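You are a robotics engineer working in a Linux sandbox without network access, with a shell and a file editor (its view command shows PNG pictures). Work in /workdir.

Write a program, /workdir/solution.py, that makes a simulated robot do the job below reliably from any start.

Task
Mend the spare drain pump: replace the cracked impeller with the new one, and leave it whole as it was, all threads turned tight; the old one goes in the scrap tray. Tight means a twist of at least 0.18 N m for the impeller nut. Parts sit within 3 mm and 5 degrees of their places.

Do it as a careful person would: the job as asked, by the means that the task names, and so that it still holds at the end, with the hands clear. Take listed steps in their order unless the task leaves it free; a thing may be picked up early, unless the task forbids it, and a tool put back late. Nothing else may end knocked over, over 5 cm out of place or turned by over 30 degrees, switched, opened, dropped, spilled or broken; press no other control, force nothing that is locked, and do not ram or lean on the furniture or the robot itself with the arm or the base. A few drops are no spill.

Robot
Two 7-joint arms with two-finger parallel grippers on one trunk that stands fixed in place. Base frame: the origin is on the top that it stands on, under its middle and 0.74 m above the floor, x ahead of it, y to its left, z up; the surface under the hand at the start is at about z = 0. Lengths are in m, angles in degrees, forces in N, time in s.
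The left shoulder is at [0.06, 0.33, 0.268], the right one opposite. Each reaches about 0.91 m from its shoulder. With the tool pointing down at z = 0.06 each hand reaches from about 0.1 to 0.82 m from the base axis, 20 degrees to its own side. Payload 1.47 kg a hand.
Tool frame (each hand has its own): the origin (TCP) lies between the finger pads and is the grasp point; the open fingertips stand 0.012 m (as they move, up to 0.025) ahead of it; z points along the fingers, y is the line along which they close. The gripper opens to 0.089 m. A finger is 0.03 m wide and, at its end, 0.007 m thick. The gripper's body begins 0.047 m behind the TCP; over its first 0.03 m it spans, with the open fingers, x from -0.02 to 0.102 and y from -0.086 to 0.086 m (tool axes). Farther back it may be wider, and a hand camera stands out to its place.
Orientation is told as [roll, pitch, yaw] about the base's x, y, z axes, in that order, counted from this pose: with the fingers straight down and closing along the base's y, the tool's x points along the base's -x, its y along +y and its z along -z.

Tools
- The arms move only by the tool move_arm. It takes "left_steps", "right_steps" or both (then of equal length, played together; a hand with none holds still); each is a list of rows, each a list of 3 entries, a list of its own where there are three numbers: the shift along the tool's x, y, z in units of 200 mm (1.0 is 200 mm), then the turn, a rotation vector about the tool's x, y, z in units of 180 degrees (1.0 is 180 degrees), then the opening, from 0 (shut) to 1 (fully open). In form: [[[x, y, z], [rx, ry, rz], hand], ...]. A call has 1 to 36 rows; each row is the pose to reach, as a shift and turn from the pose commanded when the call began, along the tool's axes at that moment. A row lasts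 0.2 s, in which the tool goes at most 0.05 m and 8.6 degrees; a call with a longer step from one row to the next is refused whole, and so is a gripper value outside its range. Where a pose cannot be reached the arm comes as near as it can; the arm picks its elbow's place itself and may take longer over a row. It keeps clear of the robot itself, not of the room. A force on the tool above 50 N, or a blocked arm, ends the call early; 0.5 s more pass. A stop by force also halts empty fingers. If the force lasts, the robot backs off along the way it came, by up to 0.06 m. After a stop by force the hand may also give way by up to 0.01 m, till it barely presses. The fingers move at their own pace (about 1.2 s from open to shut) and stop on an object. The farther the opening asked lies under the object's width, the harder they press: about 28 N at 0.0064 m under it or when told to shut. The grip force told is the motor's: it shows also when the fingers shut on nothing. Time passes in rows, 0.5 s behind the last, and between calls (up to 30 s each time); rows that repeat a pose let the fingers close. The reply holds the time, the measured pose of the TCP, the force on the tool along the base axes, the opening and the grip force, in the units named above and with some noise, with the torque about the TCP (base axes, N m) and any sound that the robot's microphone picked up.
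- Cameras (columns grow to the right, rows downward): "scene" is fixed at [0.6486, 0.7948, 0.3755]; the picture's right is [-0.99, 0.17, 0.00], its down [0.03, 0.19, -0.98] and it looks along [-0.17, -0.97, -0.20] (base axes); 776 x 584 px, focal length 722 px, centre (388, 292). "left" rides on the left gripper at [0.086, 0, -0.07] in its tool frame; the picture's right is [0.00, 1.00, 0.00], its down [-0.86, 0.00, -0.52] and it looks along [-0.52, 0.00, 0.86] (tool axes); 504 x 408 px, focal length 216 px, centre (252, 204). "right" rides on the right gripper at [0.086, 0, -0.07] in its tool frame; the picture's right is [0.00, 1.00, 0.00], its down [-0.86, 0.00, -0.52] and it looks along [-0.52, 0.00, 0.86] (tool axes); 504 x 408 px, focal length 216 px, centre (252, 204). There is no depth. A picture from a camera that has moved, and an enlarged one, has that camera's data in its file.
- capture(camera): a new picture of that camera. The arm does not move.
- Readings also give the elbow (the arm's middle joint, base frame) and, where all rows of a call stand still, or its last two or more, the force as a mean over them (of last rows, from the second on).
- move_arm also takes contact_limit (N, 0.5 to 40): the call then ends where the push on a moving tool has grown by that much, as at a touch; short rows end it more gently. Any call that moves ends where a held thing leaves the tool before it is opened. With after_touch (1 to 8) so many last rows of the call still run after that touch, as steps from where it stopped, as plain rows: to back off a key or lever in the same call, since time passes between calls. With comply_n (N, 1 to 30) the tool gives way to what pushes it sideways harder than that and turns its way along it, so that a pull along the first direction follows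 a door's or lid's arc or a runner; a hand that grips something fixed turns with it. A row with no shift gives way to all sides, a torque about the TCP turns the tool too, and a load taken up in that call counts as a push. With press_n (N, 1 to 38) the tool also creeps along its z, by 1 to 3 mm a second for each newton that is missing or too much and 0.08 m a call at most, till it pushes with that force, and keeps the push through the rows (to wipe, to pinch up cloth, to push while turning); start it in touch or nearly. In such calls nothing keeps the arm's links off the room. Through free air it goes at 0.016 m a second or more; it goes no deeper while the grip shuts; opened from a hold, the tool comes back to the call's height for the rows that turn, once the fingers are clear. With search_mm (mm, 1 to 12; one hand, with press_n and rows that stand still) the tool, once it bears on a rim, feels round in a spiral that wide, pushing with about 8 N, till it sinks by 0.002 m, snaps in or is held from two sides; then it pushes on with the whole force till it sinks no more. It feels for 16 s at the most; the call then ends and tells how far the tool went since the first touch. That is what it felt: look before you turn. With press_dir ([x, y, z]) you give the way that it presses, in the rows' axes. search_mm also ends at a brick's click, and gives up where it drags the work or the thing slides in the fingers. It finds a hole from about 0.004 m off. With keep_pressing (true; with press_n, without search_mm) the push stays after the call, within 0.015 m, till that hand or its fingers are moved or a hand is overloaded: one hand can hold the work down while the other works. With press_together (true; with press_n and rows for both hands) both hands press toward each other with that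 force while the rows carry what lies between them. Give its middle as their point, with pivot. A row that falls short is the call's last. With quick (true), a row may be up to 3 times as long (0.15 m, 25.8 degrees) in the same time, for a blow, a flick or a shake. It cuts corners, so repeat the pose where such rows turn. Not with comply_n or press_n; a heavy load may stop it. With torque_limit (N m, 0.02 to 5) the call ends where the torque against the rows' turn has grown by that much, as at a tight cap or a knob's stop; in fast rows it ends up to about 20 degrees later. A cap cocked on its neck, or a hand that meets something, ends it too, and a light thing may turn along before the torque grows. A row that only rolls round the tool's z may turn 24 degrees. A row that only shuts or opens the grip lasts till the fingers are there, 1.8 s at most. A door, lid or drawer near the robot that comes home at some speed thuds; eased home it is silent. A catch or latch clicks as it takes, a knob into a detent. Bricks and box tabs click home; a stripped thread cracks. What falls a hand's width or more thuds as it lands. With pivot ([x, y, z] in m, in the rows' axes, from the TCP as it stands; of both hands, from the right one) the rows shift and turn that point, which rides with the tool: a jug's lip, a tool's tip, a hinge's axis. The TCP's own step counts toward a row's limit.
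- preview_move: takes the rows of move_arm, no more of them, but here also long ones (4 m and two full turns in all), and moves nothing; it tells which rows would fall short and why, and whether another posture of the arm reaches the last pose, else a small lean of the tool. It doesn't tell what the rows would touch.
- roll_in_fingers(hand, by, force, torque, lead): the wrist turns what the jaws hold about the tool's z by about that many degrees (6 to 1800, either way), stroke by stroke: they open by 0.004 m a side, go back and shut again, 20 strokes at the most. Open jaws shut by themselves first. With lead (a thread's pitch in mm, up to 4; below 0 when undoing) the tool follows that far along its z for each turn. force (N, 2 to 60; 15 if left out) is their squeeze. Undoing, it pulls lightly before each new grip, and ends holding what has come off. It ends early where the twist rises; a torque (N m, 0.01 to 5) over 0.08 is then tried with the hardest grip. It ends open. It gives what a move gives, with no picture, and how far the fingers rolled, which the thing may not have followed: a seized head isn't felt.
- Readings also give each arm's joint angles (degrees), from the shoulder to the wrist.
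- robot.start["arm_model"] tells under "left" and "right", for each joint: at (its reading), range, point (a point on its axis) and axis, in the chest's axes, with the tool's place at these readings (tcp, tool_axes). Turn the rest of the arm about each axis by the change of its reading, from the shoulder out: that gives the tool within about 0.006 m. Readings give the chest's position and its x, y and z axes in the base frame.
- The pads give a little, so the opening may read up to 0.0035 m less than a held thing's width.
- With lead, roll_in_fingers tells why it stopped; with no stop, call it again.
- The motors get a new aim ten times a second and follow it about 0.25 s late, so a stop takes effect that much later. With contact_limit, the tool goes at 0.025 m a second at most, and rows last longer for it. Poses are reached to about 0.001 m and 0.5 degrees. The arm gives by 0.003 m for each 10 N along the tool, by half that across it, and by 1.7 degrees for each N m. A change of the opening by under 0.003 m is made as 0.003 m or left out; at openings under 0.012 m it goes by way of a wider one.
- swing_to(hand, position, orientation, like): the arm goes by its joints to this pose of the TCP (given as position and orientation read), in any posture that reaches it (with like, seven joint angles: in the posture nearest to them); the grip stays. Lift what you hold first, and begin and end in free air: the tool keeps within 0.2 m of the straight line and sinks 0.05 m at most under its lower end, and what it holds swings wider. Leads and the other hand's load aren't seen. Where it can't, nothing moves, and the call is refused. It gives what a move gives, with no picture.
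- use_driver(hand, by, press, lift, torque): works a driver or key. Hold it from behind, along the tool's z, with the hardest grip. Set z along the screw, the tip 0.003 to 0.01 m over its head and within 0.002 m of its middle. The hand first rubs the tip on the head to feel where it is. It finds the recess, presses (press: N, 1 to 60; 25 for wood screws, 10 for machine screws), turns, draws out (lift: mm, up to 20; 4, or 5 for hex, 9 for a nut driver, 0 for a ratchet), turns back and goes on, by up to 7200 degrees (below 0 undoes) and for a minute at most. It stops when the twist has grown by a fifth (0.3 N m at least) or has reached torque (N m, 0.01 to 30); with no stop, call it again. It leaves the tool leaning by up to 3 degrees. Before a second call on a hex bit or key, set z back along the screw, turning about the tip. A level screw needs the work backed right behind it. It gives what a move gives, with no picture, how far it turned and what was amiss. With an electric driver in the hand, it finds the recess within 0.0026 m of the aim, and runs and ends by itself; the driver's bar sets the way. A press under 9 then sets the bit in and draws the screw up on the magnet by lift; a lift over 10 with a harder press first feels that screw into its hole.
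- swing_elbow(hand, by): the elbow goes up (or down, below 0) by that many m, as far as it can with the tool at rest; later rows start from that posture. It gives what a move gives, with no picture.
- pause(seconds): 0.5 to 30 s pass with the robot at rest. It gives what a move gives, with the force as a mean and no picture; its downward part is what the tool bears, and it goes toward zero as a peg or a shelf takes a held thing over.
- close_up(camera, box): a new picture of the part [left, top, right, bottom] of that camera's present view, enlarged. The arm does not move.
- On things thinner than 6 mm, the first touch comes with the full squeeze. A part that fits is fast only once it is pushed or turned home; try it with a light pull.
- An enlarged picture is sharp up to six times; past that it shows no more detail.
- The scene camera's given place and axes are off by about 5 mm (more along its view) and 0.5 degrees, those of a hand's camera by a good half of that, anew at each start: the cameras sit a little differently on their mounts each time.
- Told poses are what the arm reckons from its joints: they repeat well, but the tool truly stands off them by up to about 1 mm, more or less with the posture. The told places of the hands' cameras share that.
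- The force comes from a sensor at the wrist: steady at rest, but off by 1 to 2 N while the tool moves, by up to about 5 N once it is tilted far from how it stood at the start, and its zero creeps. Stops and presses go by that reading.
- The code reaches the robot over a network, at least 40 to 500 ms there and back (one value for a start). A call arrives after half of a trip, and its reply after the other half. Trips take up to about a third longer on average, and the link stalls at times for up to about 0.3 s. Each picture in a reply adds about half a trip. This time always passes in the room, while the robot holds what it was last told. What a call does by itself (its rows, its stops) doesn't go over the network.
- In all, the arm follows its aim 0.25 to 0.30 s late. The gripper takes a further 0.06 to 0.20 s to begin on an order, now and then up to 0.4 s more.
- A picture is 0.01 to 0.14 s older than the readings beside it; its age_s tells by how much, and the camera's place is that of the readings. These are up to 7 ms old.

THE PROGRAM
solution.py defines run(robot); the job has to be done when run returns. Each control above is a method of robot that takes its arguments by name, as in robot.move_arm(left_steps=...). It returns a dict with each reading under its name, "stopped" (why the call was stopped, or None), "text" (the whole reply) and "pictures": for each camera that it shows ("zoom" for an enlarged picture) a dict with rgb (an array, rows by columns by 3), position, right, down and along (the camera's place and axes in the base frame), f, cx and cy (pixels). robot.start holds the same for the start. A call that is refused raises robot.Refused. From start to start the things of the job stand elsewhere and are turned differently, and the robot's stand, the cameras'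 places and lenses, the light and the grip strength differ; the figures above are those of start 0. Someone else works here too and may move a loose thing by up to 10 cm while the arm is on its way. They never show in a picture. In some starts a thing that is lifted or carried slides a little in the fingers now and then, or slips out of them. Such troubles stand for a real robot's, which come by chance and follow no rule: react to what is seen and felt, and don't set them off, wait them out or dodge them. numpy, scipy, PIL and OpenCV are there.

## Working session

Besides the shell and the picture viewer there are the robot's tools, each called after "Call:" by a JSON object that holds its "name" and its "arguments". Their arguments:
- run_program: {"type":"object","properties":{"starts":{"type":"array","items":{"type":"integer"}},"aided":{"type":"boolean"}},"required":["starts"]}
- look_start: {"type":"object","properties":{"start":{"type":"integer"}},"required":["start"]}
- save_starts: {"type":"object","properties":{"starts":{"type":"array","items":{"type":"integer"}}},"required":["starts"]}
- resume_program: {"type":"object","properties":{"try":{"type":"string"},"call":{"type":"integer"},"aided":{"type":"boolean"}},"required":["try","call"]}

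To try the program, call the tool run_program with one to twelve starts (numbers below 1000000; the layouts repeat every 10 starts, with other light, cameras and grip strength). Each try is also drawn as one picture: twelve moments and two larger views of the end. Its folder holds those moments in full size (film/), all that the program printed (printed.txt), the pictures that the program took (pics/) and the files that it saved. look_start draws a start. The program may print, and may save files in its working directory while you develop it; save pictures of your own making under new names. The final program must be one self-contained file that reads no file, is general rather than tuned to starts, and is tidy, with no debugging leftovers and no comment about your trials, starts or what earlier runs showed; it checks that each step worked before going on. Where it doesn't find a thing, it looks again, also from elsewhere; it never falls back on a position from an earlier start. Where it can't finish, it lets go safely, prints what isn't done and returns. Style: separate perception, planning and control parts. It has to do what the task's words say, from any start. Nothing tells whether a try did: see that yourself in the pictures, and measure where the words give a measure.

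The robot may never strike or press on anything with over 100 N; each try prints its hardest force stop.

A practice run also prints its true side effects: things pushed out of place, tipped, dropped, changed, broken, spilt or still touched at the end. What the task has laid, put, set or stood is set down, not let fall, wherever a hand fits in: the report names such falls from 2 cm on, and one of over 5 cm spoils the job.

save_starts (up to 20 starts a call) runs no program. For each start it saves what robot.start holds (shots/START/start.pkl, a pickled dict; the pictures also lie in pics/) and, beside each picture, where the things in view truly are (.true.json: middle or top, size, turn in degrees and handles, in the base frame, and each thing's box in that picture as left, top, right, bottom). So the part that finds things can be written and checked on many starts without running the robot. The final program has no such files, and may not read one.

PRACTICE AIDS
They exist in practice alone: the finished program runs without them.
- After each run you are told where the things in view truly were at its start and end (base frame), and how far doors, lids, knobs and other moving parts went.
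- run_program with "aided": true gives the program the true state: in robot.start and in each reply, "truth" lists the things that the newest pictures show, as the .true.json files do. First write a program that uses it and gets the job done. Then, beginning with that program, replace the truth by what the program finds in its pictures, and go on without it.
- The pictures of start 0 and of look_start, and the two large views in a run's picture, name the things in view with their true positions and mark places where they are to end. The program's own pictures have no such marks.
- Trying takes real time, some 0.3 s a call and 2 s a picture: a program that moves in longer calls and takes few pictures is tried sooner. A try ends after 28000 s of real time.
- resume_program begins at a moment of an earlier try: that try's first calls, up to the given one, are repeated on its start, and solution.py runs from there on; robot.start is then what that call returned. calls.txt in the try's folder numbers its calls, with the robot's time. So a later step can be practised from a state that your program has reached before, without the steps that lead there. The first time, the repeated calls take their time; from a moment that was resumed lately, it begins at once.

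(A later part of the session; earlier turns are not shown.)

```bash
cd /workdir && cat src/e_job.py
```

```text
# ======================================================================================
# Control: the job
# ======================================================================================

OTHER_LOOKOUTS = np.array([[0.30, 0.26, 0.45, 0.0, 0.0], [0.42, 0.14, 0.45, 0.0, 0.0]])
STROKE = 240.0
STUD_TOP = 0.159
THREAD_LENGTH = 0.0065
TRIES = 5


class Job:
    def __init__(self, robot):
        self.robot = robot
        self.arms = {side: Arm(robot, side) for side in SHOULDERS}
        self.bench = Bench()
        self.eyes = Eyes(self.bench)
        self.arm = self.helper = self.planner = self.hold = None
        self.lost_at = {}

    # ---- looking

    def look(self, place=None, radius=None, arm=None):
        arm = arm or self.arm
        picture = arm.picture(place, radius)
        return self.eyes.view(picture, arm.side, arm.frame(), arm.width)

    def look_at(self, part, place):
        return self.look(place[:3] + UP * part.height / 2, 1.15 * part.radius + 0.016)

    def look_round(self, arm):
        views = [self.look(arm=arm)]
        angle = -np.copysign(90.0, arm.read("joint angles")[6])
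        for _ in range(3):
            try:
                arm.roll_wrist(angle)
            except self.robot.Refused:
                break
            views.append(self.look(arm=arm))
        return views

    def survey(self):
        """Find the things, from other places too if need be; choose the arm nearer to the pump and park the other."""
        views = []
        for lookout in (None, *OTHER_LOOKOUTS):
            for side, arm in self.arms.items():
                if lookout is not None:
                    arm.go(for_side(lookout, side))
                views += self.look_round(arm)
            if self.eyes.survey(views):
                break
        else:
            raise Trouble("the pump, the tray or the new impeller is nowhere to be seen")
        self.bench.places.update({part: self.seat(part) for part in (STRAINER, PLATE, NUT, OLD_IMPELLER)})
        side = min(SHOULDERS, key=lambda side: np.linalg.norm(SHOULDERS[side] - self.bench.pump[:2]))
        self.arm, self.helper, self.planner = self.arms[side], self.arms[OTHER[side]], Planner(self.bench, side)
        self.park_helper()

    def park_helper(self):
        self.helper.swing(for_side(PARKED, self.helper.side), PARKED_JOINTS)

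    def sight_pump(self, part):
        """Look at the uppermost part from all sides: that gives the pump's axis and the camera's true place."""
        place, views = self.seat(part), []
        easy = self.planner.easy_yaw(place)
        for offset, height in ((135, 0.11), (45, 0.07), (-45, 0.11), (-135, 0.07)):
            self.travel([self.planner.grasp(part, place, easy + offset * HANDEDNESS[self.arm.side])], height, FULL_OPENING)
            views.append(self.look(place[:3] + UP * 0.02, 0.095))
        self.eyes.sight_pump(part, views)

    def measure(self, ways, guess):
        """(the way in which a part stands near a guess, its place), or (None, None) if it doesn't show there."""
        return best_of([self.eyes.measure(ways, self.look_at(ways[0], guess), guess)], LIKELY) or (None, None)

    def search(self, part):
        """Look for a part: from where the hand is, from above its last place, then all over the bench."""
        last = self.lost_at[part] = self.bench.places.pop(self.bench.way_of(part), self.lost_at.get(part))
        votes = []
        for count, pose in enumerate([None, *self.planner.lookouts(last)]):
            if pose is not None:
                try:
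                    self.travel([pose], 0.0, FULL_OPENING)
                except Trouble:
                    continue
            for point in list(filter(self.planner.is_in_range, self.eyes.suspects(part, self.look())))[:3]:
                guess = np.append(point[:3], last[3])
                votes.append(self.eyes.measure(part.ways, self.look_at(part, guess), guess))
                found = best_of(votes, max(CERTAIN - 0.04 * count, LIKELY))
                if found:
                    self.bench.places.update([found])
                    return
        raise Trouble(f"the {part.name} is nowhere to be seen")

    def find(self, part):
        """The way in which a part stands, and where."""
        if self.bench.way_of(part) is None:
            self.search(part)
        way = self.bench.way_of(part)
        return way, self.bench.places[way]

    # ---- handling

    def travel(self, poses, above=HOVER, opening=None):
        """Go by a clear way to just above the first of the poses that the arm can get to; gives that pose."""
        for pose in poses[:12]:
            ways = self.planner.routes(self.arm.pose, backed(pose, above), opening or self.arm.width, self.hold)
            way = next((way for way in islice(ways, 3) if self.arm.can_reach([*way, pose])), None)
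            if way:
                break
        else:
            self.arm.raise_elbow()
            raise Trouble("no fitting pose is in reach")
        done = self.arm.go(way[0], *([opening] if opening and opening != self.arm.opening else []), *way[1:])
        self.check_grip()
        self.arm.raise_elbow()
        if not done:
            raise Trouble("the hand did not get through")
        self.arm.tare()
        return pose

    def check_grip(self):
        if self.hold and not self.arm.holds(self.hold.part):
            part = self.hold.part.upright
            self.lost_at[part], self.hold = self.hold.place_at(self.arm.pose), None
            self.arm.go(FULL_OPENING, moved(self.arm.pose, z=0.04))
            raise Trouble(f"the {part.name} slipped from the fingers")

    def approach(self, part):
        """Hover over a part and see exactly how it lies; gives the pose that takes it."""
        for count in range(TRIES):
            way, place = self.find(part)
            pose = self.travel(self.planner.grasps(way, place), opening=FULL_OPENING)
            seen_way, seen = self.measure(part.ways if part in self.lost_at else [part], place[:4])
            if seen is None:
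                self.search(part)
                continue
            del self.bench.places[way]
            self.bench.places[seen_way] = seen
            if self.is_seated(part):
                seen = self.bench.places[part] = np.append(self.seat(part)[:3], seen[3])
            elif seen_way is NUT and self.bench.on_stud(seen):
                seen = self.bench.places[part] = np.append(self.bench.pump[:2], seen[2:4])
            turned = np.abs(stance(seen) - stance(place))[:, 0 if way is LYING_NUT else 2].max()
            if seen_way is way and np.linalg.norm(seen[:3] - place[:3]) < 0.01 and turned < 0.15 * (1 + count):
                return pose + self.planner.grasp(way, seen, *pose[3:]) - self.planner.grasp(way, place, *pose[3:])
        raise Trouble(f"the {part.name} can't be made out")

    def grip(self, part, place, pose):
        """Close the fingers on a part; false if they miss it."""
        clear = self.arm.go(backed(pose, 0.04), part.opening, backed(pose, 0.024))
        if clear and not self.arm.go(pose, step=SLOW, contact_limit=5):
            clear = np.linalg.norm(self.arm.pose[:3] - pose[:3]) < 0.0045
            pose = backed(self.arm.pose, 0.003)
            self.arm.go(pose)
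        if clear and self.arm.go(0.0) and self.arm.holds(part):
            self.hold = Hold.of(part, place, pose)
        else:
            self.arm.go(part.opening, backed(self.arm.pose, HOVER))
        return self.hold is not None

    def lift(self, height=0.04):
        if self.arm.go(moved(self.arm.pose, z=0.016), step=SLOW):
            self.arm.go(backed(self.arm.pose, height - 0.016))
        self.check_grip()

    def inspect(self):
        """See how the part sits in the fingers by now; false if that doesn't show."""
        if self.hold.part.fallen or abs(self.hold.lean) > 40:
            return False
        place = self.hold.place_at(self.arm.pose)
        hold = self.eyes.in_hand(self.hold, self.look_at(self.hold.part, place))
        if hold is None:
            self.arm.feel()
            self.check_grip()
            return False
        self.hold = hold
        return True

    def lower(self, goal, step=SLOW, beyond=0.004):
        """Go down to a pose and a little beyond, till something is felt; gives the height that is left."""
        self.arm.go(moved(goal, z=-beyond), step=step, contact_limit=4)
        self.check_grip()
        return self.arm.pose[2] - goal[2]

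    def release(self, place):
        self.arm.relax()
        part, self.hold = self.hold.part, None
        self.bench.places[part] = place
        self.arm.go(part.opening, backed(self.arm.pose, HOVER))

    def set_down(self, poses):
        """Stand the held part down by the first of the poses that is in reach and where it comes to rest."""
        for slack in (0.007, 0.007, 0.012, 0.02):
            goal = self.travel(poses)
            place = self.hold.place_at(goal)
            if self.inspect():
                goal = self.hold.pose_at(place, goal[3])
            self.arm.go(moved(goal, z=0.018))
            if -0.007 < self.lower(goal, beyond=0.01) < slack:
                return self.release(np.append(self.hold.place_at(self.arm.pose)[:2], place[2:]))
            self.lift(HOVER)
            poses = [other for other in poses if np.linalg.norm(other[:2] - goal[:2]) > 0.02]
        raise Trouble(f"there is no place for the {self.hold.part.name}")

    def spots(self, hold):
        return self.planner.spots(hold, hold.place_at(self.arm.pose)) if hold else []

    def set_aside(self):
        """Stand the held part on the bare top; one that has fallen over is turned towards upright on the way."""
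        if self.spots(self.hold.tipped()):
            self.hold = self.hold.tipped()
        elif self.hold.part.fallen not in (None, NUT) and abs(self.hold.lean) < 15:
            self.turn_over()
        self.set_down(self.spots(self.hold))

    def seat(self, part):
        return np.array([*self.bench.pump[:2], part.seat, self.bench.pump[3]])

    def is_seated(self, part):
        place = self.bench.places.get(part)
        return place is not None and np.linalg.norm(place[:3] - self.seat(part)[:3]) + np.radians(tilt_of(place)) * part.radius / 2 < 0.004

    def pick(self, part):
        """Have a part in the hand, any way up, clear of what it stood on."""
        if self.hold:
            return
        pose = self.approach(part)
        way, place = self.find(part)
        if not self.grip(way, place, pose):
            raise Trouble(f"the fingers missed the {way.name}")
        del self.bench.places[way]
        if way is NUT and self.bench.on_stud(place):
            self.undo_nut()
        self.lift()
        self.inspect()

    def take(self, part):
        """Have a part upright in the hand; one that has fallen over is stood upright first."""
        for _ in range(TRIES):
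            self.pick(part)
            if self.hold.part is part:
                return
            self.set_aside()
        raise Trouble(f"the {part.name} won't stand upright")

    def remove(self, part):
        """Have a part off the pump, upright on the bare top."""
        for _ in range(TRIES):
            if not self.hold and self.find(part)[0] is part and self.bench.places[part][2] < 0.002:
                return
            self.pick(part)
            self.set_aside()
        raise Trouble(f"the {part.name} won't stand upright")

    def seating_poses(self, part, height):
        """Poses that hold the part over its seat, turned so that it fits."""
        if part is NUT:
            return [self.hold.pose_at(self.seat(part)[:3] + UP * height, self.planner.easy_yaw(self.bench.pump) + STROKE / 2)]
        pose = self.planner.eased(self.hold.pose_for(self.seat(part) + [0, 0, height, 0]), part.period)
        other = np.copysign(part.period, self.planner.easy_yaw(pose) - pose[3])
        return [pose, self.hold.pose_for(self.hold.place_at(pose) + [0, 0, 0, other])]

    def bring(self, part):
        """Have a part level in the hand, just over the pump; gives the pose that seats it."""
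        height = max(STUD_TOP, 0.168 * (part is STRAINER)) + 0.008 - part.seat
        for _ in range(TRIES):
            self.take(part)
            if self.hold.is_square():
                pose = self.travel(self.seating_poses(part, height), 0.025)
                if self.inspect() and self.hold.is_square():
                    pose = min(self.seating_poses(part, height), key=lambda other: abs(other[3] - pose[3]))
                    self.arm.go(pose)
                    return moved(pose, z=-height)
            self.set_aside()
        raise Trouble(f"the {part.name} won't sit square in the fingers")

    def feel_round(self, goal):
        """Feel for the opening under the part; gives the goal, shifted to where the part has got."""
        self.arm.go(self.arm.pose, press_n=8, search_mm=4)
        self.check_grip()
        position, axes = self.arm.frame()
        middle = position + axes @ self.hold.offset
        pose = self.hold.pose_at(middle, self.arm.measured()[3])
        self.arm.go(pose, step=CREEP, angle=1.0)
        return moved(pose, z=goal[2] - pose[2])

    def wiggle(self, goal, swing):
        """Turn the part to and fro under a light push; gives the goal, turned as the part ends."""
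        place = self.hold.place_at(self.arm.pose)
        turns = [self.hold.pose_for(place + [0, 0, 0, k * swing]) for k in (0, 1, -1, 0)]
        self.arm.go(*turns, angle=1.0, press_n=6, torque_limit=0.15)
        self.check_grip()
        return moved(self.arm.pose, z=goal[2] - self.arm.pose[2])

    def ease_in(self, goal, slack=0.004):
        """Lower a part to its seat, turning it to and fro or feeling round where it catches."""
        for swing in (5, 0, 10, 0):
            if self.lower(goal, CREEP) < slack:
                return
            goal = self.wiggle(goal, swing) if swing else self.feel_round(goal)
        if self.lower(goal, CREEP) > slack:
            self.put_by(f"the {self.hold.part.name} does not go in")

    def put_by(self, reason):
        """Give up this try: the part is stood aside, to be taken afresh."""
        self.arm.relax()
        self.lift(HOVER)
        self.set_aside()
        raise Trouble(reason)

    def leave_seated(self, part):
        """Let go of a part and see that it sits in its place."""
        seat = self.seat(part)
        self.release(seat)
        for _ in range(2):
            _, seen = self.measure([part], seat)
            if seen is not None:
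                self.bench.places[part] = seen
                break
            self.arm.go(moved(self.arm.pose, z=0.02, yaw=np.copysign(70, self.planner.easy_yaw(seat) - self.arm.pose[3])))
        if not self.is_seated(part):
            raise Trouble(f"the {part.name} does not sit in its place")
        self.bench.places[part] = seat

    # ---- parts that have fallen over

    def turn_over(self):
        """The helper takes the upturned part by its rim, rolls it over and gives it back."""
        fallen, part, helper = self.hold.part, self.hold.part.upright, self.helper
        meeting, roll = for_side(MEETING, self.arm.side), -90.0 * HANDEDNESS[helper.side]
        pose = self.travel([self.hold.pose_at(meeting, meeting[3])], 0.0)
        place, rim_middle = self.hold.place_at(pose), meeting[2] + part.height - part.rim / 2
        opening, stand_off = part.rim + 0.026, 0.05
        pinch = backed(np.array([*meeting[:2], rim_middle, meeting[3], 90.0]), part.radius - 0.02 + tip_reach(part.rim))
        helper.swing(backed(pinch, stand_off), MEETING_JOINTS, roll)
        if helper.nudge(opening) and helper.nudge(opening, stand_off, contact_limit=4) \
                and helper.nudge(0.0, comply_n=4) and abs(helper.width - part.rim) < 0.004:
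            above, self.lost_at[part], self.hold = moved(pose, z=0.11), place, None
            self.arm.go(fallen.opening, above)
            helper.nudge(0.0, roll=2 * roll)
            if not self.take_back(part, np.array([*meeting[:2], helper.read("position")[2] - part.rim / 2, meeting[3]])):
                self.arm.go(above)
                helper.nudge(0.0, roll=-2 * roll)
                self.grip(fallen, place, pose)
        helper.nudge(opening)
        helper.nudge(opening, -stand_off - 0.02)
        self.park_helper()
        if not self.hold:
            raise Trouble(f"the {part.name} slipped from the fingers")

    def take_back(self, part, place):
        """Take a part by its boss from the helper; false if that won't work."""
        yaw = place[3]
        for _ in range(3):
            self.arm.go(FULL_OPENING, backed(self.planner.grasp(part, place, yaw), HOVER))
            _, seen = self.measure([part], place[:4])
            place = place if seen is None else seen
            if self.grip(part, place, self.planner.grasp(part, place, yaw)):
                return True
        return False

    # ---- the nut

    def regrip(self, pose):
        self.arm.go(NUT.width + 0.009, moved(pose, yaw=self.arm.pose[3] - pose[3]), pose, 0.0)
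        self.check_grip()

    def is_nut_held_down(self, pose, turn_by=0.0):
        """Pull lightly on the nut, turning it meanwhile if need be; true if the thread holds it."""
        pulled = moved(pose, z=0.0027)
        self.arm.go(pulled, moved(pulled, yaw=turn_by))
        self.check_grip()
        return self.arm.force[2] < -2.5

    def undo_nut(self):
        pose, easy = self.arm.pose, self.planner.easy_yaw(self.bench.pump)
        for _ in range(18):
            angle = easy + STROKE / 2 - pose[3]
            if not self.is_nut_held_down(pose, angle) and self.arm.go(moved(self.arm.pose, z=0.006), step=CREEP, contact_limit=5):
                return
            pose = moved(pose, z=THREAD_PITCH * angle / 360, yaw=angle - STROKE)
            self.regrip(pose)
        self.release(self.seat(NUT))
        raise Trouble("the nut does not come off")

    def start_nut(self):
        """Set the nut on the stud and turn it till the thread holds it."""
        goal = moved(self.bring(NUT), z=THREAD_LENGTH)
        for count in range(3):
            if self.lower(goal, CREEP) > 0.002 or count:
                goal = self.feel_round(goal)
            place = self.hold.place_at(moved(self.arm.pose, z=-0.0018))
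            self.arm.go(*[self.hold.pose_for(place - [0, 0, 0, angle]) for angle in np.linspace(0, STROKE, 33)], torque_limit=0.2)
            if self.is_nut_held_down(np.append(self.arm.measured()[:3], self.arm.pose[3:])):
                return
            self.arm.go(moved(goal, z=0.008, yaw=self.arm.pose[3] - goal[3]), moved(goal, z=0.008))
        self.put_by("the nut does not take the thread")

    def run_down_nut(self):
        """Turn the nut down the stud, stroke by stroke, till it is tight; gives the turns that it took."""
        start = moved(self.planner.grasp(NUT, self.seat(NUT), self.planner.easy_yaw(self.bench.pump) + STROKE / 2), z=0.001)
        self.hold, turned = Hold.of(NUT, self.seat(NUT), start), STROKE
        while turned < 12 * 360:
            self.regrip(start)
            free = self.arm.go(moved(start, z=-0.0016), moved(start, z=-0.0016, yaw=-STROKE), torque_limit=0.2)
            turned += max(start[3] - self.arm.pose[3], 30)
            if (not free or self.arm.twist > 0.06 or turned > 6 * 360) and self.tighten_nut():
                return turned / 360
        self.release(self.seat(NUT))
        raise Trouble("the nut does not get tight")

    def tighten_nut(self):
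        """Turn on in small steps; true once the nut has taken the twist, false if it still runs free."""
        most = 0.0
        for count in range(12):
            self.arm.go(moved(self.arm.pose, yaw=-3), angle=1.5)
            most = max(most, self.arm.twist)
            if most > 1.6 * TIGHT or (count and most < 0.4 * TIGHT):
                break
        return most > 1.2 * TIGHT

    # ---- the steps

    def sight_strainer(self):
        self.sight_pump(STRAINER)

    def strainer_off(self):
        self.remove(STRAINER)

    def sight_plate(self):
        self.sight_pump(PLATE)

    def plate_off(self):
        self.remove(PLATE)

    def nut_off(self):
        self.remove(NUT)

    def scrap_impeller(self):
        for _ in range(TRIES):
            if not self.hold and self.bench.in_tray(self.find(OLD_IMPELLER)[1]):
                return
            self.pick(OLD_IMPELLER)
            self.travel(self.planner.tray_spots(self.hold), 0.12)
            self.eyes.find_tray(self.look())
            self.set_down(self.planner.tray_spots(self.hold))
            self.search(OLD_IMPELLER)
        raise Trouble("the cracked impeller is not in the tray")

    def fit(self, part):
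        self.ease_in(self.bring(part))
        self.arm.go(self.arm.pose, 0.0, 0.0, press_n=8)
        self.leave_seated(part)

    def fit_impeller(self):
        self.fit(NEW_IMPELLER)

    def fit_nut(self):
        self.start_nut()
        turns = self.run_down_nut()
        self.leave_seated(NUT)
        if turns < 4:
            raise Trouble("the nut got tight too soon")

    def fit_plate(self):
        self.fit(PLATE)

    def fit_strainer(self):
        goal = self.bring(STRAINER)
        self.arm.heard = ""
        self.ease_in(goal)
        for push in (22, 30, 38):
            self.arm.go(self.arm.pose, *[0.0] * 5, press_n=push)
            if "snap" in self.arm.heard:
                break
        else:
            self.arm.go(moved(self.arm.pose, z=-46 * GIVE[2]), step=CREEP * 8)
        self.leave_seated(STRAINER)
        if "snap" not in self.arm.heard:
            raise Trouble("the strainer has not snapped home")

    def withdraw(self):
        """Put down whatever is still held, and take the hand up out of the way."""
        if self.hold and not self.attempt(lambda: self.hold and self.set_down(self.spots(self.hold))):
            place = self.hold.place_at(self.arm.pose) * [1, 1, 0, 1]
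            self.lower(self.hold.pose_for(place))
            self.release(place)
        if self.arm:
            self.arm.go(moved(self.arm.pose, z=max(CEILING - self.arm.pose[2], 0)), FULL_OPENING)

    def steps(self):
        return [("find the things", self.survey),
                ("find the pump's axis", self.sight_strainer),
                ("take off the strainer", self.strainer_off),
                ("find the plate's tab", self.sight_plate),
                ("take off the inlet plate", self.plate_off),
                ("take off the nut", self.nut_off),
                ("put the cracked impeller in the scrap tray", self.scrap_impeller),
                ("fit the new impeller", self.fit_impeller),
                ("tighten the nut", self.fit_nut),
                ("put back the inlet plate", self.fit_plate),
                ("put back the strainer", self.fit_strainer)]

    def attempt(self, step):
        """Try a step till it works; false if it won't."""
        for _ in range(2 * TRIES):
            try:
                step()
                return True
            except (Trouble, self.robot.Refused) as trouble:
                print(f"Trouble: {trouble}.")
        return False


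def run(robot):
    job = Job(robot)
    steps = job.steps()
    while steps and job.attempt(steps[0][1]):
        steps.pop(0)
    job.attempt(job.withdraw)
    print("Not done: " + "; ".join(name for name, _ in steps) + "." if steps else "The pump is mended.")
```

```bash
cd /workdir && cp -r src keep/src_v2b && cat src/a_common.py src/c_planning.py
```

```text
"""Replace the cracked impeller of the spare drain pump.

The strainer, the inlet plate and the nut are taken off and set aside, the old impeller goes into
the scrap tray, and the pump is built up again round the new one.

Lengths are in m and angles in degrees. A hand's pose is (x, y, z, yaw, lean): fingers down, turned
by yaw about the vertical and leant about the line along which they close. A thing's place is
(x, y, z, yaw): the middle of its underside and the way that it faces. If it leans, its tilts about
the base's x and y follow.
"""
from dataclasses import dataclass, field
from functools import lru_cache, partial
from itertools import islice, product

import cv2
import numpy as np
from scipy.ndimage import uniform_filter1d
from scipy.spatial.transform import Rotation


# ======================================================================================
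# Geometry, and the things of the job
# ======================================================================================

UP = np.array([0.0, 0.0, 1.0])
FINGERS_DOWN = np.diag([-1.0, 1.0, -1.0])
FULL_OPENING = 0.0887


class Trouble(Exception):
    """A step did not work."""


def wrap(angle, period=360.0):
    return (angle + period / 2) % period - period / 2


def heading(angle):
    return np.array([np.cos(np.radians(angle)), np.sin(np.radians(angle))])


def bearing(vector):
    return float(np.degrees(np.arctan2(vector[1], vector[0])))


def turn(axis, angle):
    return Rotation.from_euler(axis, angle, degrees=True).as_matrix()


def is_within(points, place, size, margin=0.0):
    """Whether points lie over the footprint of a box, grown by the margin."""
    inside = (points[..., :2] - place[:2]) @ turn("z", place[3])[:2, :2]
    return np.all(np.abs(inside) < np.array(size[:2]) / 2 + margin, axis=-1)


def stance(place):
    """The axes of a thing at a place."""
    tilt = np.radians([*place[4:6], 0.0]) if len(place) > 4 else np.zeros(3)
    return Rotation.from_rotvec(tilt).as_matrix() @ turn("z", place[3])


def tilt_of(place):
    return float(np.linalg.norm(place[4:]))


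def lean_against(place, axes):
    """By how much a hand with these axes leans against a thing, about its closing line."""
    upward = axes.T @ stance(place)[:, 2]
    return float(np.degrees(np.arctan2(upward[0], -upward[2])))


def tool_axes(pose, roll=0.0):
    return turn("z", pose[3]) @ FINGERS_DOWN @ turn("y", pose[4]) @ turn("z", roll)


def moved(pose, x=0.0, y=0.0, z=0.0, yaw=0.0):
    return np.asarray(pose) + [x, y, z, yaw, 0.0]


def backed(pose, distance):
    """The pose drawn back along the fingers."""
    return moved(pose, *(-distance * tool_axes(pose)[:, 2]))


def tip_reach(opening):
    """How far the fingertips stand ahead of the TCP: their links swing them out as they close."""
    link = 0.055
    return 0.0247 - link + np.sqrt(link ** 2 - ((opening - 0.018) / 2) ** 2)


@dataclass(frozen=True)
class Part:
    """A part, standing in one of the ways that it can."""
    name: str
    radius: float
    height: float
    width: float            # of what it is held by
    boss: float             # the fingertips stay this high over its underside
    aside: float = 0.0      # it is held this far from its axis
    seat: float = 0.0       # height of its underside in the pump
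    rim: float = 0.0        # thickness of its edge
    period: float = 360.0   # it fits again after this much of a turn
    fallen: "Part" = None   # if it stands wrongly: the same part, upright

    @property
    def upright(self):
        return self.fallen or self

    @property
    def ways(self):
        return [self, *(way for way in FALLEN if way.fallen is self)]

    @property
    def opening(self):
        return min(self.width + (0.012 if self.aside and self.width > 0.02 else 0.022), FULL_OPENING)

    def is_held_at(self, opening):
        return (0.35 * self.width if self.fallen else self.width - 0.004) < opening < self.width + 0.004


STRAINER = Part("strainer", 0.0705, 0.048, 0.040, 0.0345, seat=0.144, rim=0.031)
PLATE = Part("inlet plate", 0.058, 0.025, 0.044, 0.009, seat=0.142, rim=0.005)
NUT = Part("impeller nut", 0.013, 0.015, 0.026, 0.0035, seat=0.149)
OLD_IMPELLER = Part("cracked impeller", 0.040, 0.024, 0.026, 0.0163, seat=0.125, rim=0.015, period=180.0)
NEW_IMPELLER = Part("new impeller", 0.040, 0.024, 0.026, 0.0163, seat=0.125, rim=0.015, period=180.0)

UPTURNED_STRAINER = Part("upturned strainer", 0.0705, 0.048, 0.005, 0.028, aside=0.068, fallen=STRAINER)
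UPTURNED_PLATE = Part("upturned inlet plate", 0.058, 0.025, 0.047, 0.012, aside=0.034, fallen=PLATE)
UPTURNED_NUT = Part("upturned nut", 0.013, 0.015, 0.026, 0.0015, fallen=NUT)
LYING_NUT = Part("nut on its side", 0.013, 0.026, 0.026, 0.007, fallen=NUT)     # it faces the way of its underside
UPTURNED_OLD = Part("upturned cracked impeller", 0.040, 0.024, 0.080, 0.011, period=180.0, fallen=OLD_IMPELLER)
UPTURNED_NEW = Part("upturned new impeller", 0.040, 0.024, 0.080, 0.011, period=180.0, fallen=NEW_IMPELLER)
FALLEN = [UPTURNED_STRAINER, UPTURNED_PLATE, UPTURNED_NUT, LYING_NUT, UPTURNED_OLD, UPTURNED_NEW]

THREAD_PITCH = 0.001
TIGHT = 0.18          # N m
VANE_TOP = 0.139
CASING_TOP = 0.151
BOARD_SIZE = (0.180, 0.200, 0.012)
OUTLET = (0.106, -125.0, 0.150)     # its top: distance and bearing from the pump's axis, and height
TRAY_SIZE = (0.130, 0.150, 0.028)
TRAY_FLOOR = 0.004
LEAFLET_SIZE = (0.193, 0.420, 0.265)


@dataclass
class Hold:
    """How a part sits in the hand."""
    part: Part
    offset: np.ndarray    # the middle of its underside, in the tool frame
    yaw: float            # its yaw less the hand's
    lean: float           # the hand's lean at which it is level

    @classmethod
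    def of(cls, part, place, pose):
        axes = tool_axes(pose)
        return cls(part, axes.T @ (place[:3] - pose[:3]), place[3] - pose[3], lean_against(place, axes))

    def tipped(self):
        """For a fallen nut, the hold that stands it down so far leant that it topples towards upright; None if there is none."""
        if self.part is UPTURNED_NUT:
            lean = self.lean + np.copysign(72.0, 20.0 - self.lean)
        elif self.part is LYING_NUT and abs(wrap(self.yaw, 180.0)) < 25:
            lean = self.lean + np.copysign(42.0, heading(self.yaw)[0])
        else:
            return None
        before, after = (tool_axes([0, 0, 0, 0, angle]).T @ UP for angle in (self.lean, lean))
        offset = self.offset + (before * self.part.height - after * LYING_NUT.height) / 2
        return Hold(LYING_NUT, offset, 180.0 * (lean < self.lean), lean) if -25 < lean < 61 else None

    def pose_for(self, place):
        pose = np.array([0.0, 0.0, 0.0, place[3] - self.yaw, self.lean])
        pose[:3] = place[:3] - tool_axes(pose) @ self.offset
        return pose

    def pose_at(self, point, yaw):
        return self.pose_for(np.append(point[:3], yaw + self.yaw))

    def is_square(self):
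        """Whether it is level, and near the middle of the fingers."""
        return abs(self.lean) < 3.0 and abs(self.offset[0]) < 0.006

    def place_at(self, pose):
        return np.append(pose[:3] + tool_axes(pose) @ self.offset, pose[3] + self.yaw)


@dataclass
class Bench:
    """What is known of the workplace."""
    pump: np.ndarray = None       # faces the way of the notch in its casing
    tray: np.ndarray = None
    leaflet: np.ndarray = None
    room: np.ndarray = None       # (x, y, distance to the nearest thing or edge) over the bare top
    places: dict = field(default_factory=dict)

    def way_of(self, part):
        """The way in which a part stands, if its place is known."""
        return next((way for way in part.ways if way in self.places), None)

    def outlet(self):
        return self.pump[:2] + OUTLET[0] * heading(self.pump[3] + OUTLET[1])

    def in_pump(self, place):
        return np.linalg.norm(place[:2] - self.pump[:2]) < 0.1 and place[2] > 0.1

    def on_stud(self, place):
        return self.in_pump(place) and np.linalg.norm(place[:2] - self.pump[:2]) < 0.004

    def level_under(self, part, place):
        """The height at which a part would stand there."""
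        if self.in_pump(place):
            return VANE_TOP if part.upright is NUT and not self.on_stud(place) else part.upright.seat
        if is_within(place, self.pump, BOARD_SIZE):
            return BOARD_SIZE[2]
        return TRAY_FLOOR if is_within(place, self.tray, TRAY_SIZE) else 0.0

    def in_tray(self, place):
        return is_within(place, self.tray, TRAY_SIZE, -0.03) and place[2] < 0.02


# ======================================================================================
# Planning: obstacles, grasps, places to put things and the ways between them
# ======================================================================================

SHOULDERS = {"left": np.array([0.06, 0.33]), "right": np.array([0.06, -0.33])}
SHOULDER_HEIGHT = 0.268
HANDEDNESS = {"left": 1.0, "right": -1.0}
OTHER = {"left": "right", "right": "left"}
REACH = (0.26, 0.66)
WRIST_REACH = 0.66
HOVER = 0.06
BESIDE_HUB = 0.029     # this far from the pump's axis the fingers miss both the impeller's hub and the casing
CEILING = 0.40
PARKED = np.array([0.42, 0.55, 0.42, 65.0, 0.0])      # of the left arm: elbow out, shoulder turned from the work
PARKED_JOINTS = [85.0, -61.0, -51.0, 88.0, -56.0, 124.0, -100.0]
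MEETING = np.array([0.36, 0.14, 0.39, 280.0, 0.0])    # where the left hand offers a part to the right, and its yaw there
MEETING_JOINTS = [92.0, -25.0, -64.0, 136.0, 78.0, 69.0, -34.0]
LINE_OF_SIGHT = np.array([[0.086 * share, 0.0, 0.07 - 0.14 * share, 0.012] for share in np.linspace(0.2, 0.9, 8)])


def for_side(pose, side):
    """A pose of the left hand, or its mirror image for the right."""
    return pose * [1, HANDEDNESS[side], 1, HANDEDNESS[side], 1]


def box(place, size, shift=(0.0, 0.0, 0.0)):
    """A convex solid is a list of planes (outward normal, offset)."""
    axes = turn("z", place[3])
    middle = place[:3] + axes @ shift + UP * size[2] / 2
    return np.array([[*(sign * normal), sign * normal @ middle + length / 2]
                     for normal, length in zip(axes.T, size) for sign in (1, -1)])


def column(centre, radius, low, high):
    sides = [[*heading(a), 0.0, heading(a) @ centre[:2] + radius] for a in range(0, 360, 30)]
    return np.array(sides + [[0, 0, 1, high], [0, 0, -1, -low]])


def easel(place):
    depth, _, height = LEAFLET_SIZE
    front = np.append(heading(place[3]), 0.0)
    normal = (front * height + UP * depth * 0.8) / np.hypot(height, depth * 0.8)
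    return np.vstack([box(place, LEAFLET_SIZE), [*normal, normal @ (place[:3] + front * depth / 2)]])


def hand_spheres(opening):
    """The hand as spheres (x, y, z, radius) in the tool frame; the first four are the fingertips."""
    tip, half = tip_reach(opening), opening / 2
    spheres = [(x, s * (half + 0.004), tip - 0.006, 0.006) for x in (-0.008, 0.008) for s in (-1, 1)]
    for s in (-1, 1):
        spheres += [(0, s * (half + 0.006), tip - 0.022, 0.014), (0, s * (half + 0.010), tip - 0.046, 0.018),
                    (0, s * (0.035 + opening / 3), -0.066, 0.022), (0, s * 0.025, -0.090, 0.040),
                    (0, s * 0.020, -0.130, 0.042)]
    spheres += [(0, 0, -0.180, 0.046), (0, 0, -0.240, 0.050), (0.086, 0, -0.075, 0.027), (0.060, 0, -0.110, 0.025)]
    return np.array(spheres)


def jaw_spheres(opening):
    """The room that the fingertips sweep as they close."""
    return corners((-0.008, 0.008), np.linspace(-0.5, 0.5, 9) * (opening + 0.008), (tip_reach(opening) - 0.006,), (0.006,))


def load_spheres(hold):
    part = hold.part
    axes = tool_axes([0, 0, 0, 0, hold.lean])
    radius = min(0.015, part.height / 2)
    ring = [(*((part.radius - radius) * heading(a)), radius) for a in range(0, 360, 30)] + [(0, 0, radius)]
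    return np.column_stack([hold.offset + np.array(ring) @ axes, np.full(len(ring), radius)])


def between(poses, step=0.02, angle=10.0):
    """The poses, with others filled in between them."""
    filled = [poses[0]]
    for a, b in zip(poses, poses[1:]):
        count = int(np.ceil(max(np.linalg.norm(b[:3] - a[:3]) / step, np.abs(b[3:] - a[3:]).max() / angle, 1)))
        filled += [a + (b - a) * k / count for k in range(1, count + 1)]
    return filled


class Planner:
    def __init__(self, bench, side):
        self.bench = bench
        self.side = side
        self.shoulder = SHOULDERS[side]
        self.other_shoulder = SHOULDERS[OTHER[side]]

    def solids(self, without=None, with_pump=True):
        bench, origin, other = self.bench, np.zeros(4), self.other_shoulder
        solids = [column(origin, 0.052, 0, 0.10), box(origin, (0.165, 0.07, 0.045), (-0.005, 0, 0.075)),
                  column([-0.015, 0], 0.03, 0, 0.3), column([-0.055, 0], 0.045, 0.3, 0.8),
                  column(self.shoulder, 0.075, 0, 0.7), column(other, 0.066, 0, 0.34),
                  box(np.array([*other, 0.2, 0.0]), (0.26, 0.11, 0.14))]
        if with_pump:
            solids += [box(bench.pump, BOARD_SIZE), box(bench.pump, (0.09, 0.17, 0.09)),
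                       box(bench.pump, (0.04, 0.05, 0.035), (-0.07, 0.07, 0)),
                       column(bench.pump, 0.072, 0, CASING_TOP), column(bench.pump, 0.01, 0, 0.16),
                       column(bench.outlet(), 0.02, 0.09, OUTLET[2])]
        if bench.tray is not None:
            depth, length, height = TRAY_SIZE
            for s in (-0.5, 0.5):
                solids += [box(bench.tray, (0.006, length, height), (s * (depth - 0.006), 0, 0)),
                           box(bench.tray, (depth, 0.006, height), (0, s * (length - 0.006), 0))]
        if bench.leaflet is not None:
            solids.append(easel(bench.leaflet))
        for part, place in bench.places.items():
            if part != without and (with_pump or not bench.in_pump(place)):
                tiers = [(part.radius, part.height)] if part.fallen else [(part.radius, part.boss), (part.width / 2, part.height)]
                for radius, height in tiers:
                    top, slant = place[:3] + height * stance(place)[:, 2], radius * np.sin(np.radians(tilt_of(place)))
                    solids.append(column(top, radius, place[2] - slant, top[2] + slant))
        return solids

    def gaps(self, poses, spheres, solids):
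        """For each pose, the least distance from the spheres and the wrist to the solids, the top, or the end of the reach."""
        poses = np.asarray(poses)
        axes = Rotation.from_euler("z", poses[:, 3:4], degrees=True).as_matrix() @ FINGERS_DOWN \
            @ Rotation.from_euler("y", poses[:, 4:5], degrees=True).as_matrix()
        points = poses[:, None, :3] + np.einsum("pij,sj->psi", axes, spheres[:, :3])
        wrist = poses[:, :3] - 0.247 * axes[:, :, 2]
        inward = ([*self.shoulder, 0.0] - wrist) * [1, 1, 0]
        inward -= axes[:, :, 2] * (inward * axes[:, :, 2]).sum(axis=1, keepdims=True)
        wrist += 0.076 * inward / np.linalg.norm(inward, axis=1, keepdims=True)
        points = np.concatenate([points, wrist[:, None]], axis=1)
        radii = np.append(spheres[:, 3], 0.05)
        distances = np.min([(points @ planes[:, :3].T - planes[:, 3]).max(axis=2) for planes in solids], axis=0)
        distances = np.where(radii >= 0.02, np.minimum(distances, points[..., 2]), distances)
        stretch = np.linalg.norm(wrist - [*self.shoulder, SHOULDER_HEIGHT], axis=1)
        return np.minimum((distances - radii).min(axis=1), WRIST_REACH - stretch)

    def is_in_range(self, point):
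        return np.linalg.norm(point[:2] - self.shoulder) < REACH[1] + 0.08

    def easy_yaw(self, point):
        """The hand's yaw over a point at which the last joint is in the middle of its range."""
        return bearing(point[:2] - self.shoulder) + 180.0 * HANDEDNESS[self.side]

    def eased(self, pose, period=360.0):
        """The like pose whose yaw is easiest on the wrist."""
        easy = self.easy_yaw(pose)
        return moved(pose, yaw=easy + wrap(pose[3] - easy, period) - pose[3])

    def routes(self, start, goal, opening, hold=None):
        """Ways up, across and down that are clear of things, the shortest first."""
        spheres = np.vstack([hand_spheres(opening), load_spheres(hold)]) if hold else hand_spheres(opening)
        solids = self.solids(hold.part if hold else None)
        rise = [moved(start, z=z) for z in np.arange(0, 0.1, 0.01)]
        start = rise[int(np.argmax(self.gaps(rise, spheres, solids) > 0.006))]
        wanted = float(np.clip(self.gaps([start, goal], spheres, solids).min() - 0.002, 0.004, 0.025))
        across = heading(bearing(goal - start) + 90)
        floor = max(start[2], goal[2])
        options = product(np.arange(floor, max(floor, CEILING) + 0.001, 0.03), (0, 0.06, -0.06, 0.13, -0.13), (0.5, 0, 1))
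        tight = []
        for height, bend, turned in sorted(options, key=lambda o: 2 * o[0] + 1.5 * abs(o[1]) + 0.1 * abs(o[2] - 0.5)):
            middle = np.array([*(start[:2] + goal[:2]) / 2 + bend * across, height, *start[3:] + turned * (goal - start)[3:]])
            way = [moved(start, z=height - start[2]), middle, moved(goal, z=height - goal[2]), goal]
            gap = self.gaps(between([start] + way), spheres, solids).min()
            if gap >= wanted:
                yield way
            elif gap > min(wanted - 0.01, 0.004):
                tight.append((gap, way))
        yield from (way for _, way in sorted(tight, key=lambda found: -found[0]))

    @staticmethod
    def grasp(part, place, yaw, lean=0.0, shift=0.0):
        """The pose that takes a part, shifted across the fingers. Leant against it, they hold it nearer their tips' lower corner."""
        pose = np.array([*place[:3], yaw, lean])
        axes, normal = tool_axes(pose), stance(place)[:, 2]
        against = lean_against(place, axes)
        shift += np.sign(against) * np.interp(abs(against), [4, 12, 28, 50], [0, 0.006, 0.007, 0.012]) * (0.4 if part.fallen is NUT else 1)
        depth = part.boss + (0.0135 * np.sign(against) - shift) * np.sin(np.radians(against))
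        across = axes[:, 1] - normal * (axes[:, 1] @ normal)
        pose[:3] += depth * normal + part.aside * across + shift * axes[:, 0] - tip_reach(part.width) * axes[:, 2]
        return pose

    def awkwardness(self, part, place, pose):
        """How ill a grasp suits the part, and what is to be done with it."""
        axes, hold = tool_axes(pose), Hold.of(part, place, pose)
        tipped = hold.tipped()
        cost = (2 * hold.lean ** 2 + tipped.lean ** 2) / 1500 - 5 if tipped else abs(hold.lean) / 6
        cost += 15 * abs(axes[:, 1] @ stance(place)[:, 2])
        if part is PLATE:
            cost += max(abs(wrap(hold.yaw + 180)) - 60, 0) / 50
        if part is LYING_NUT:
            cost += abs(wrap(hold.yaw, 90)) / 10
        if self.bench.in_pump(place):
            cost += 100 * abs(axes[:2, 1] @ (place[:2] - self.bench.pump[:2]))
            if part.upright is NUT and not self.bench.on_stud(place):
                tips = pose[:3] + tip_reach(part.width) * axes[:, 2]
                cost += 800 * abs(np.linalg.norm(tips[:2] - self.bench.pump[:2]) - BESIDE_HUB)
        return cost

    def grasps(self, part, place):
        """Grasps that are clear of other things, the likeliest first."""
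        in_pump = self.bench.in_pump(place)
        hand, jaws, solids = hand_spheres(part.opening)[4:], jaw_spheres(part.opening), self.solids(part, not in_pump)
        easy = self.easy_yaw(place)
        leans = (0, 12, -12) if in_pump else (0, 12, -12, 20, -18, 28, -28, 38, 48)
        shifts = (0, 0.007, -0.007) if part.upright is NUT and not self.bench.on_stud(place) else (0,)
        found = []
        for lean, offset, shift in product(leans, range(-180, 181, 20), shifts):
            yaw = easy + offset + wrap(place[3] - easy, 20.0) * (part is LYING_NUT)
            pose = self.grasp(part, place, yaw, lean - lean_against(place, tool_axes([0, 0, 0, yaw, 0])) * (tilt_of(place) > 4), shift)
            hover = backed(pose, HOVER)
            way = between([pose, hover, moved(hover, z=0.12)], 0.03)
            gap = min(self.gaps(way, hand, solids).min(), self.gaps(way[:3], jaws, solids).min() + 0.006)
            if gap > 0.003:
                unseen = self.gaps([hover], LINE_OF_SIGHT, solids)[0] < 0
                cost = self.awkwardness(part, place, pose) + abs(offset) / 150 + 200 * abs(shift) + 3 * unseen
                found.append((cost - 100 * min(gap, 0.025) + 600 * max(0.008 - gap, 0), pose))
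        return [pose for _, pose in sorted(found, key=lambda item: item[0])]

    def clearances(self, hold, poses):
        """How far hand and load keep off other things on the way down to each pose."""
        solids = self.solids(hold.part)
        shapes = hand_spheres(hold.part.opening), load_spheres(hold)
        return np.min([self.gaps(poses + [0, 0, z, 0, 0], spheres, solids)
                       for spheres in shapes for z in (0, 0.06, 0.12, 0.18)], axis=0)

    def spots(self, hold, start):
        """Poses that stand a held part on the bare top, the likeliest first."""
        part, room = hold.part, self.bench.room
        distance = np.linalg.norm(room[:, :2] - self.shoulder, axis=1)
        room = room[(room[:, 2] > part.radius + 0.012) & (distance > REACH[0]) & (distance < REACH[1])]
        away = 0.7 * np.linalg.norm(room[:, :2] - start[:2], axis=1) + 0.3 * np.linalg.norm(room[:, :2] - self.bench.pump[:2], axis=1) \
            + 2 * np.maximum(0.4 - np.linalg.norm(room[:, :2] - self.other_shoulder, axis=1), 0)
        options = []
        for offset in (0, 60, -60, 120, -120) if len(room) else ():
            poses = np.array([hold.pose_at([x, y, 0.0], self.easy_yaw(np.array([x, y])) + offset) for x, y, _ in room])
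            gaps = np.minimum(self.clearances(hold, poses), room[:, 2] - part.radius + 0.01)
            costs = away + abs(offset) / 3000 - 12 * np.minimum(gaps, 0.04)
            options += [(cost, pose) for cost, gap, pose in zip(costs, gaps, poses) if gap > 0.012]
        chosen = []
        for _, pose in sorted(options, key=lambda option: option[0]):
            if len(chosen) < 12 and all(np.linalg.norm(pose[:2] - other[:2]) > 0.04 for other in chosen):
                chosen.append(pose)
        return chosen

    def tray_spots(self, hold):
        """Poses that stand a held part in the middle of the scrap tray, the likeliest first."""
        middle = self.bench.tray[:3] + UP * TRAY_FLOOR
        offsets = np.arange(-150, 151, 30)
        poses = np.array([hold.pose_at(middle, self.easy_yaw(middle) + offset) for offset in offsets])
        gaps = np.min([self.gaps(poses + [0, 0, z, 0, 0], hand_spheres(hold.part.opening), self.solids(hold.part))
                       for z in (0, 0.06, 0.12, 0.18)], axis=0)
        order = np.argsort(np.abs(offsets) / 150 - 100 * np.minimum(gaps, 0.04))
        return [poses[k] for k in order if gaps[k] > 0.004]

    def lookouts(self, point):
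        """High poses to look from: round a point, then all over the bench."""
        points = [(point[:2], 0.30), (self.bench.pump[:2], 0.38)] + [(np.array([0.34, y]), 0.40) for y in (0.2, -0.15)]
        spheres, solids = hand_spheres(FULL_OPENING), self.solids()
        poses = [np.array([*xy, z, self.easy_yaw(xy) + offset, 0.0]) for xy, z in points for offset in (0, 120, -120)]
        return [pose for pose in poses if self.gaps([pose], spheres, solids)[0] > 0.02]
```

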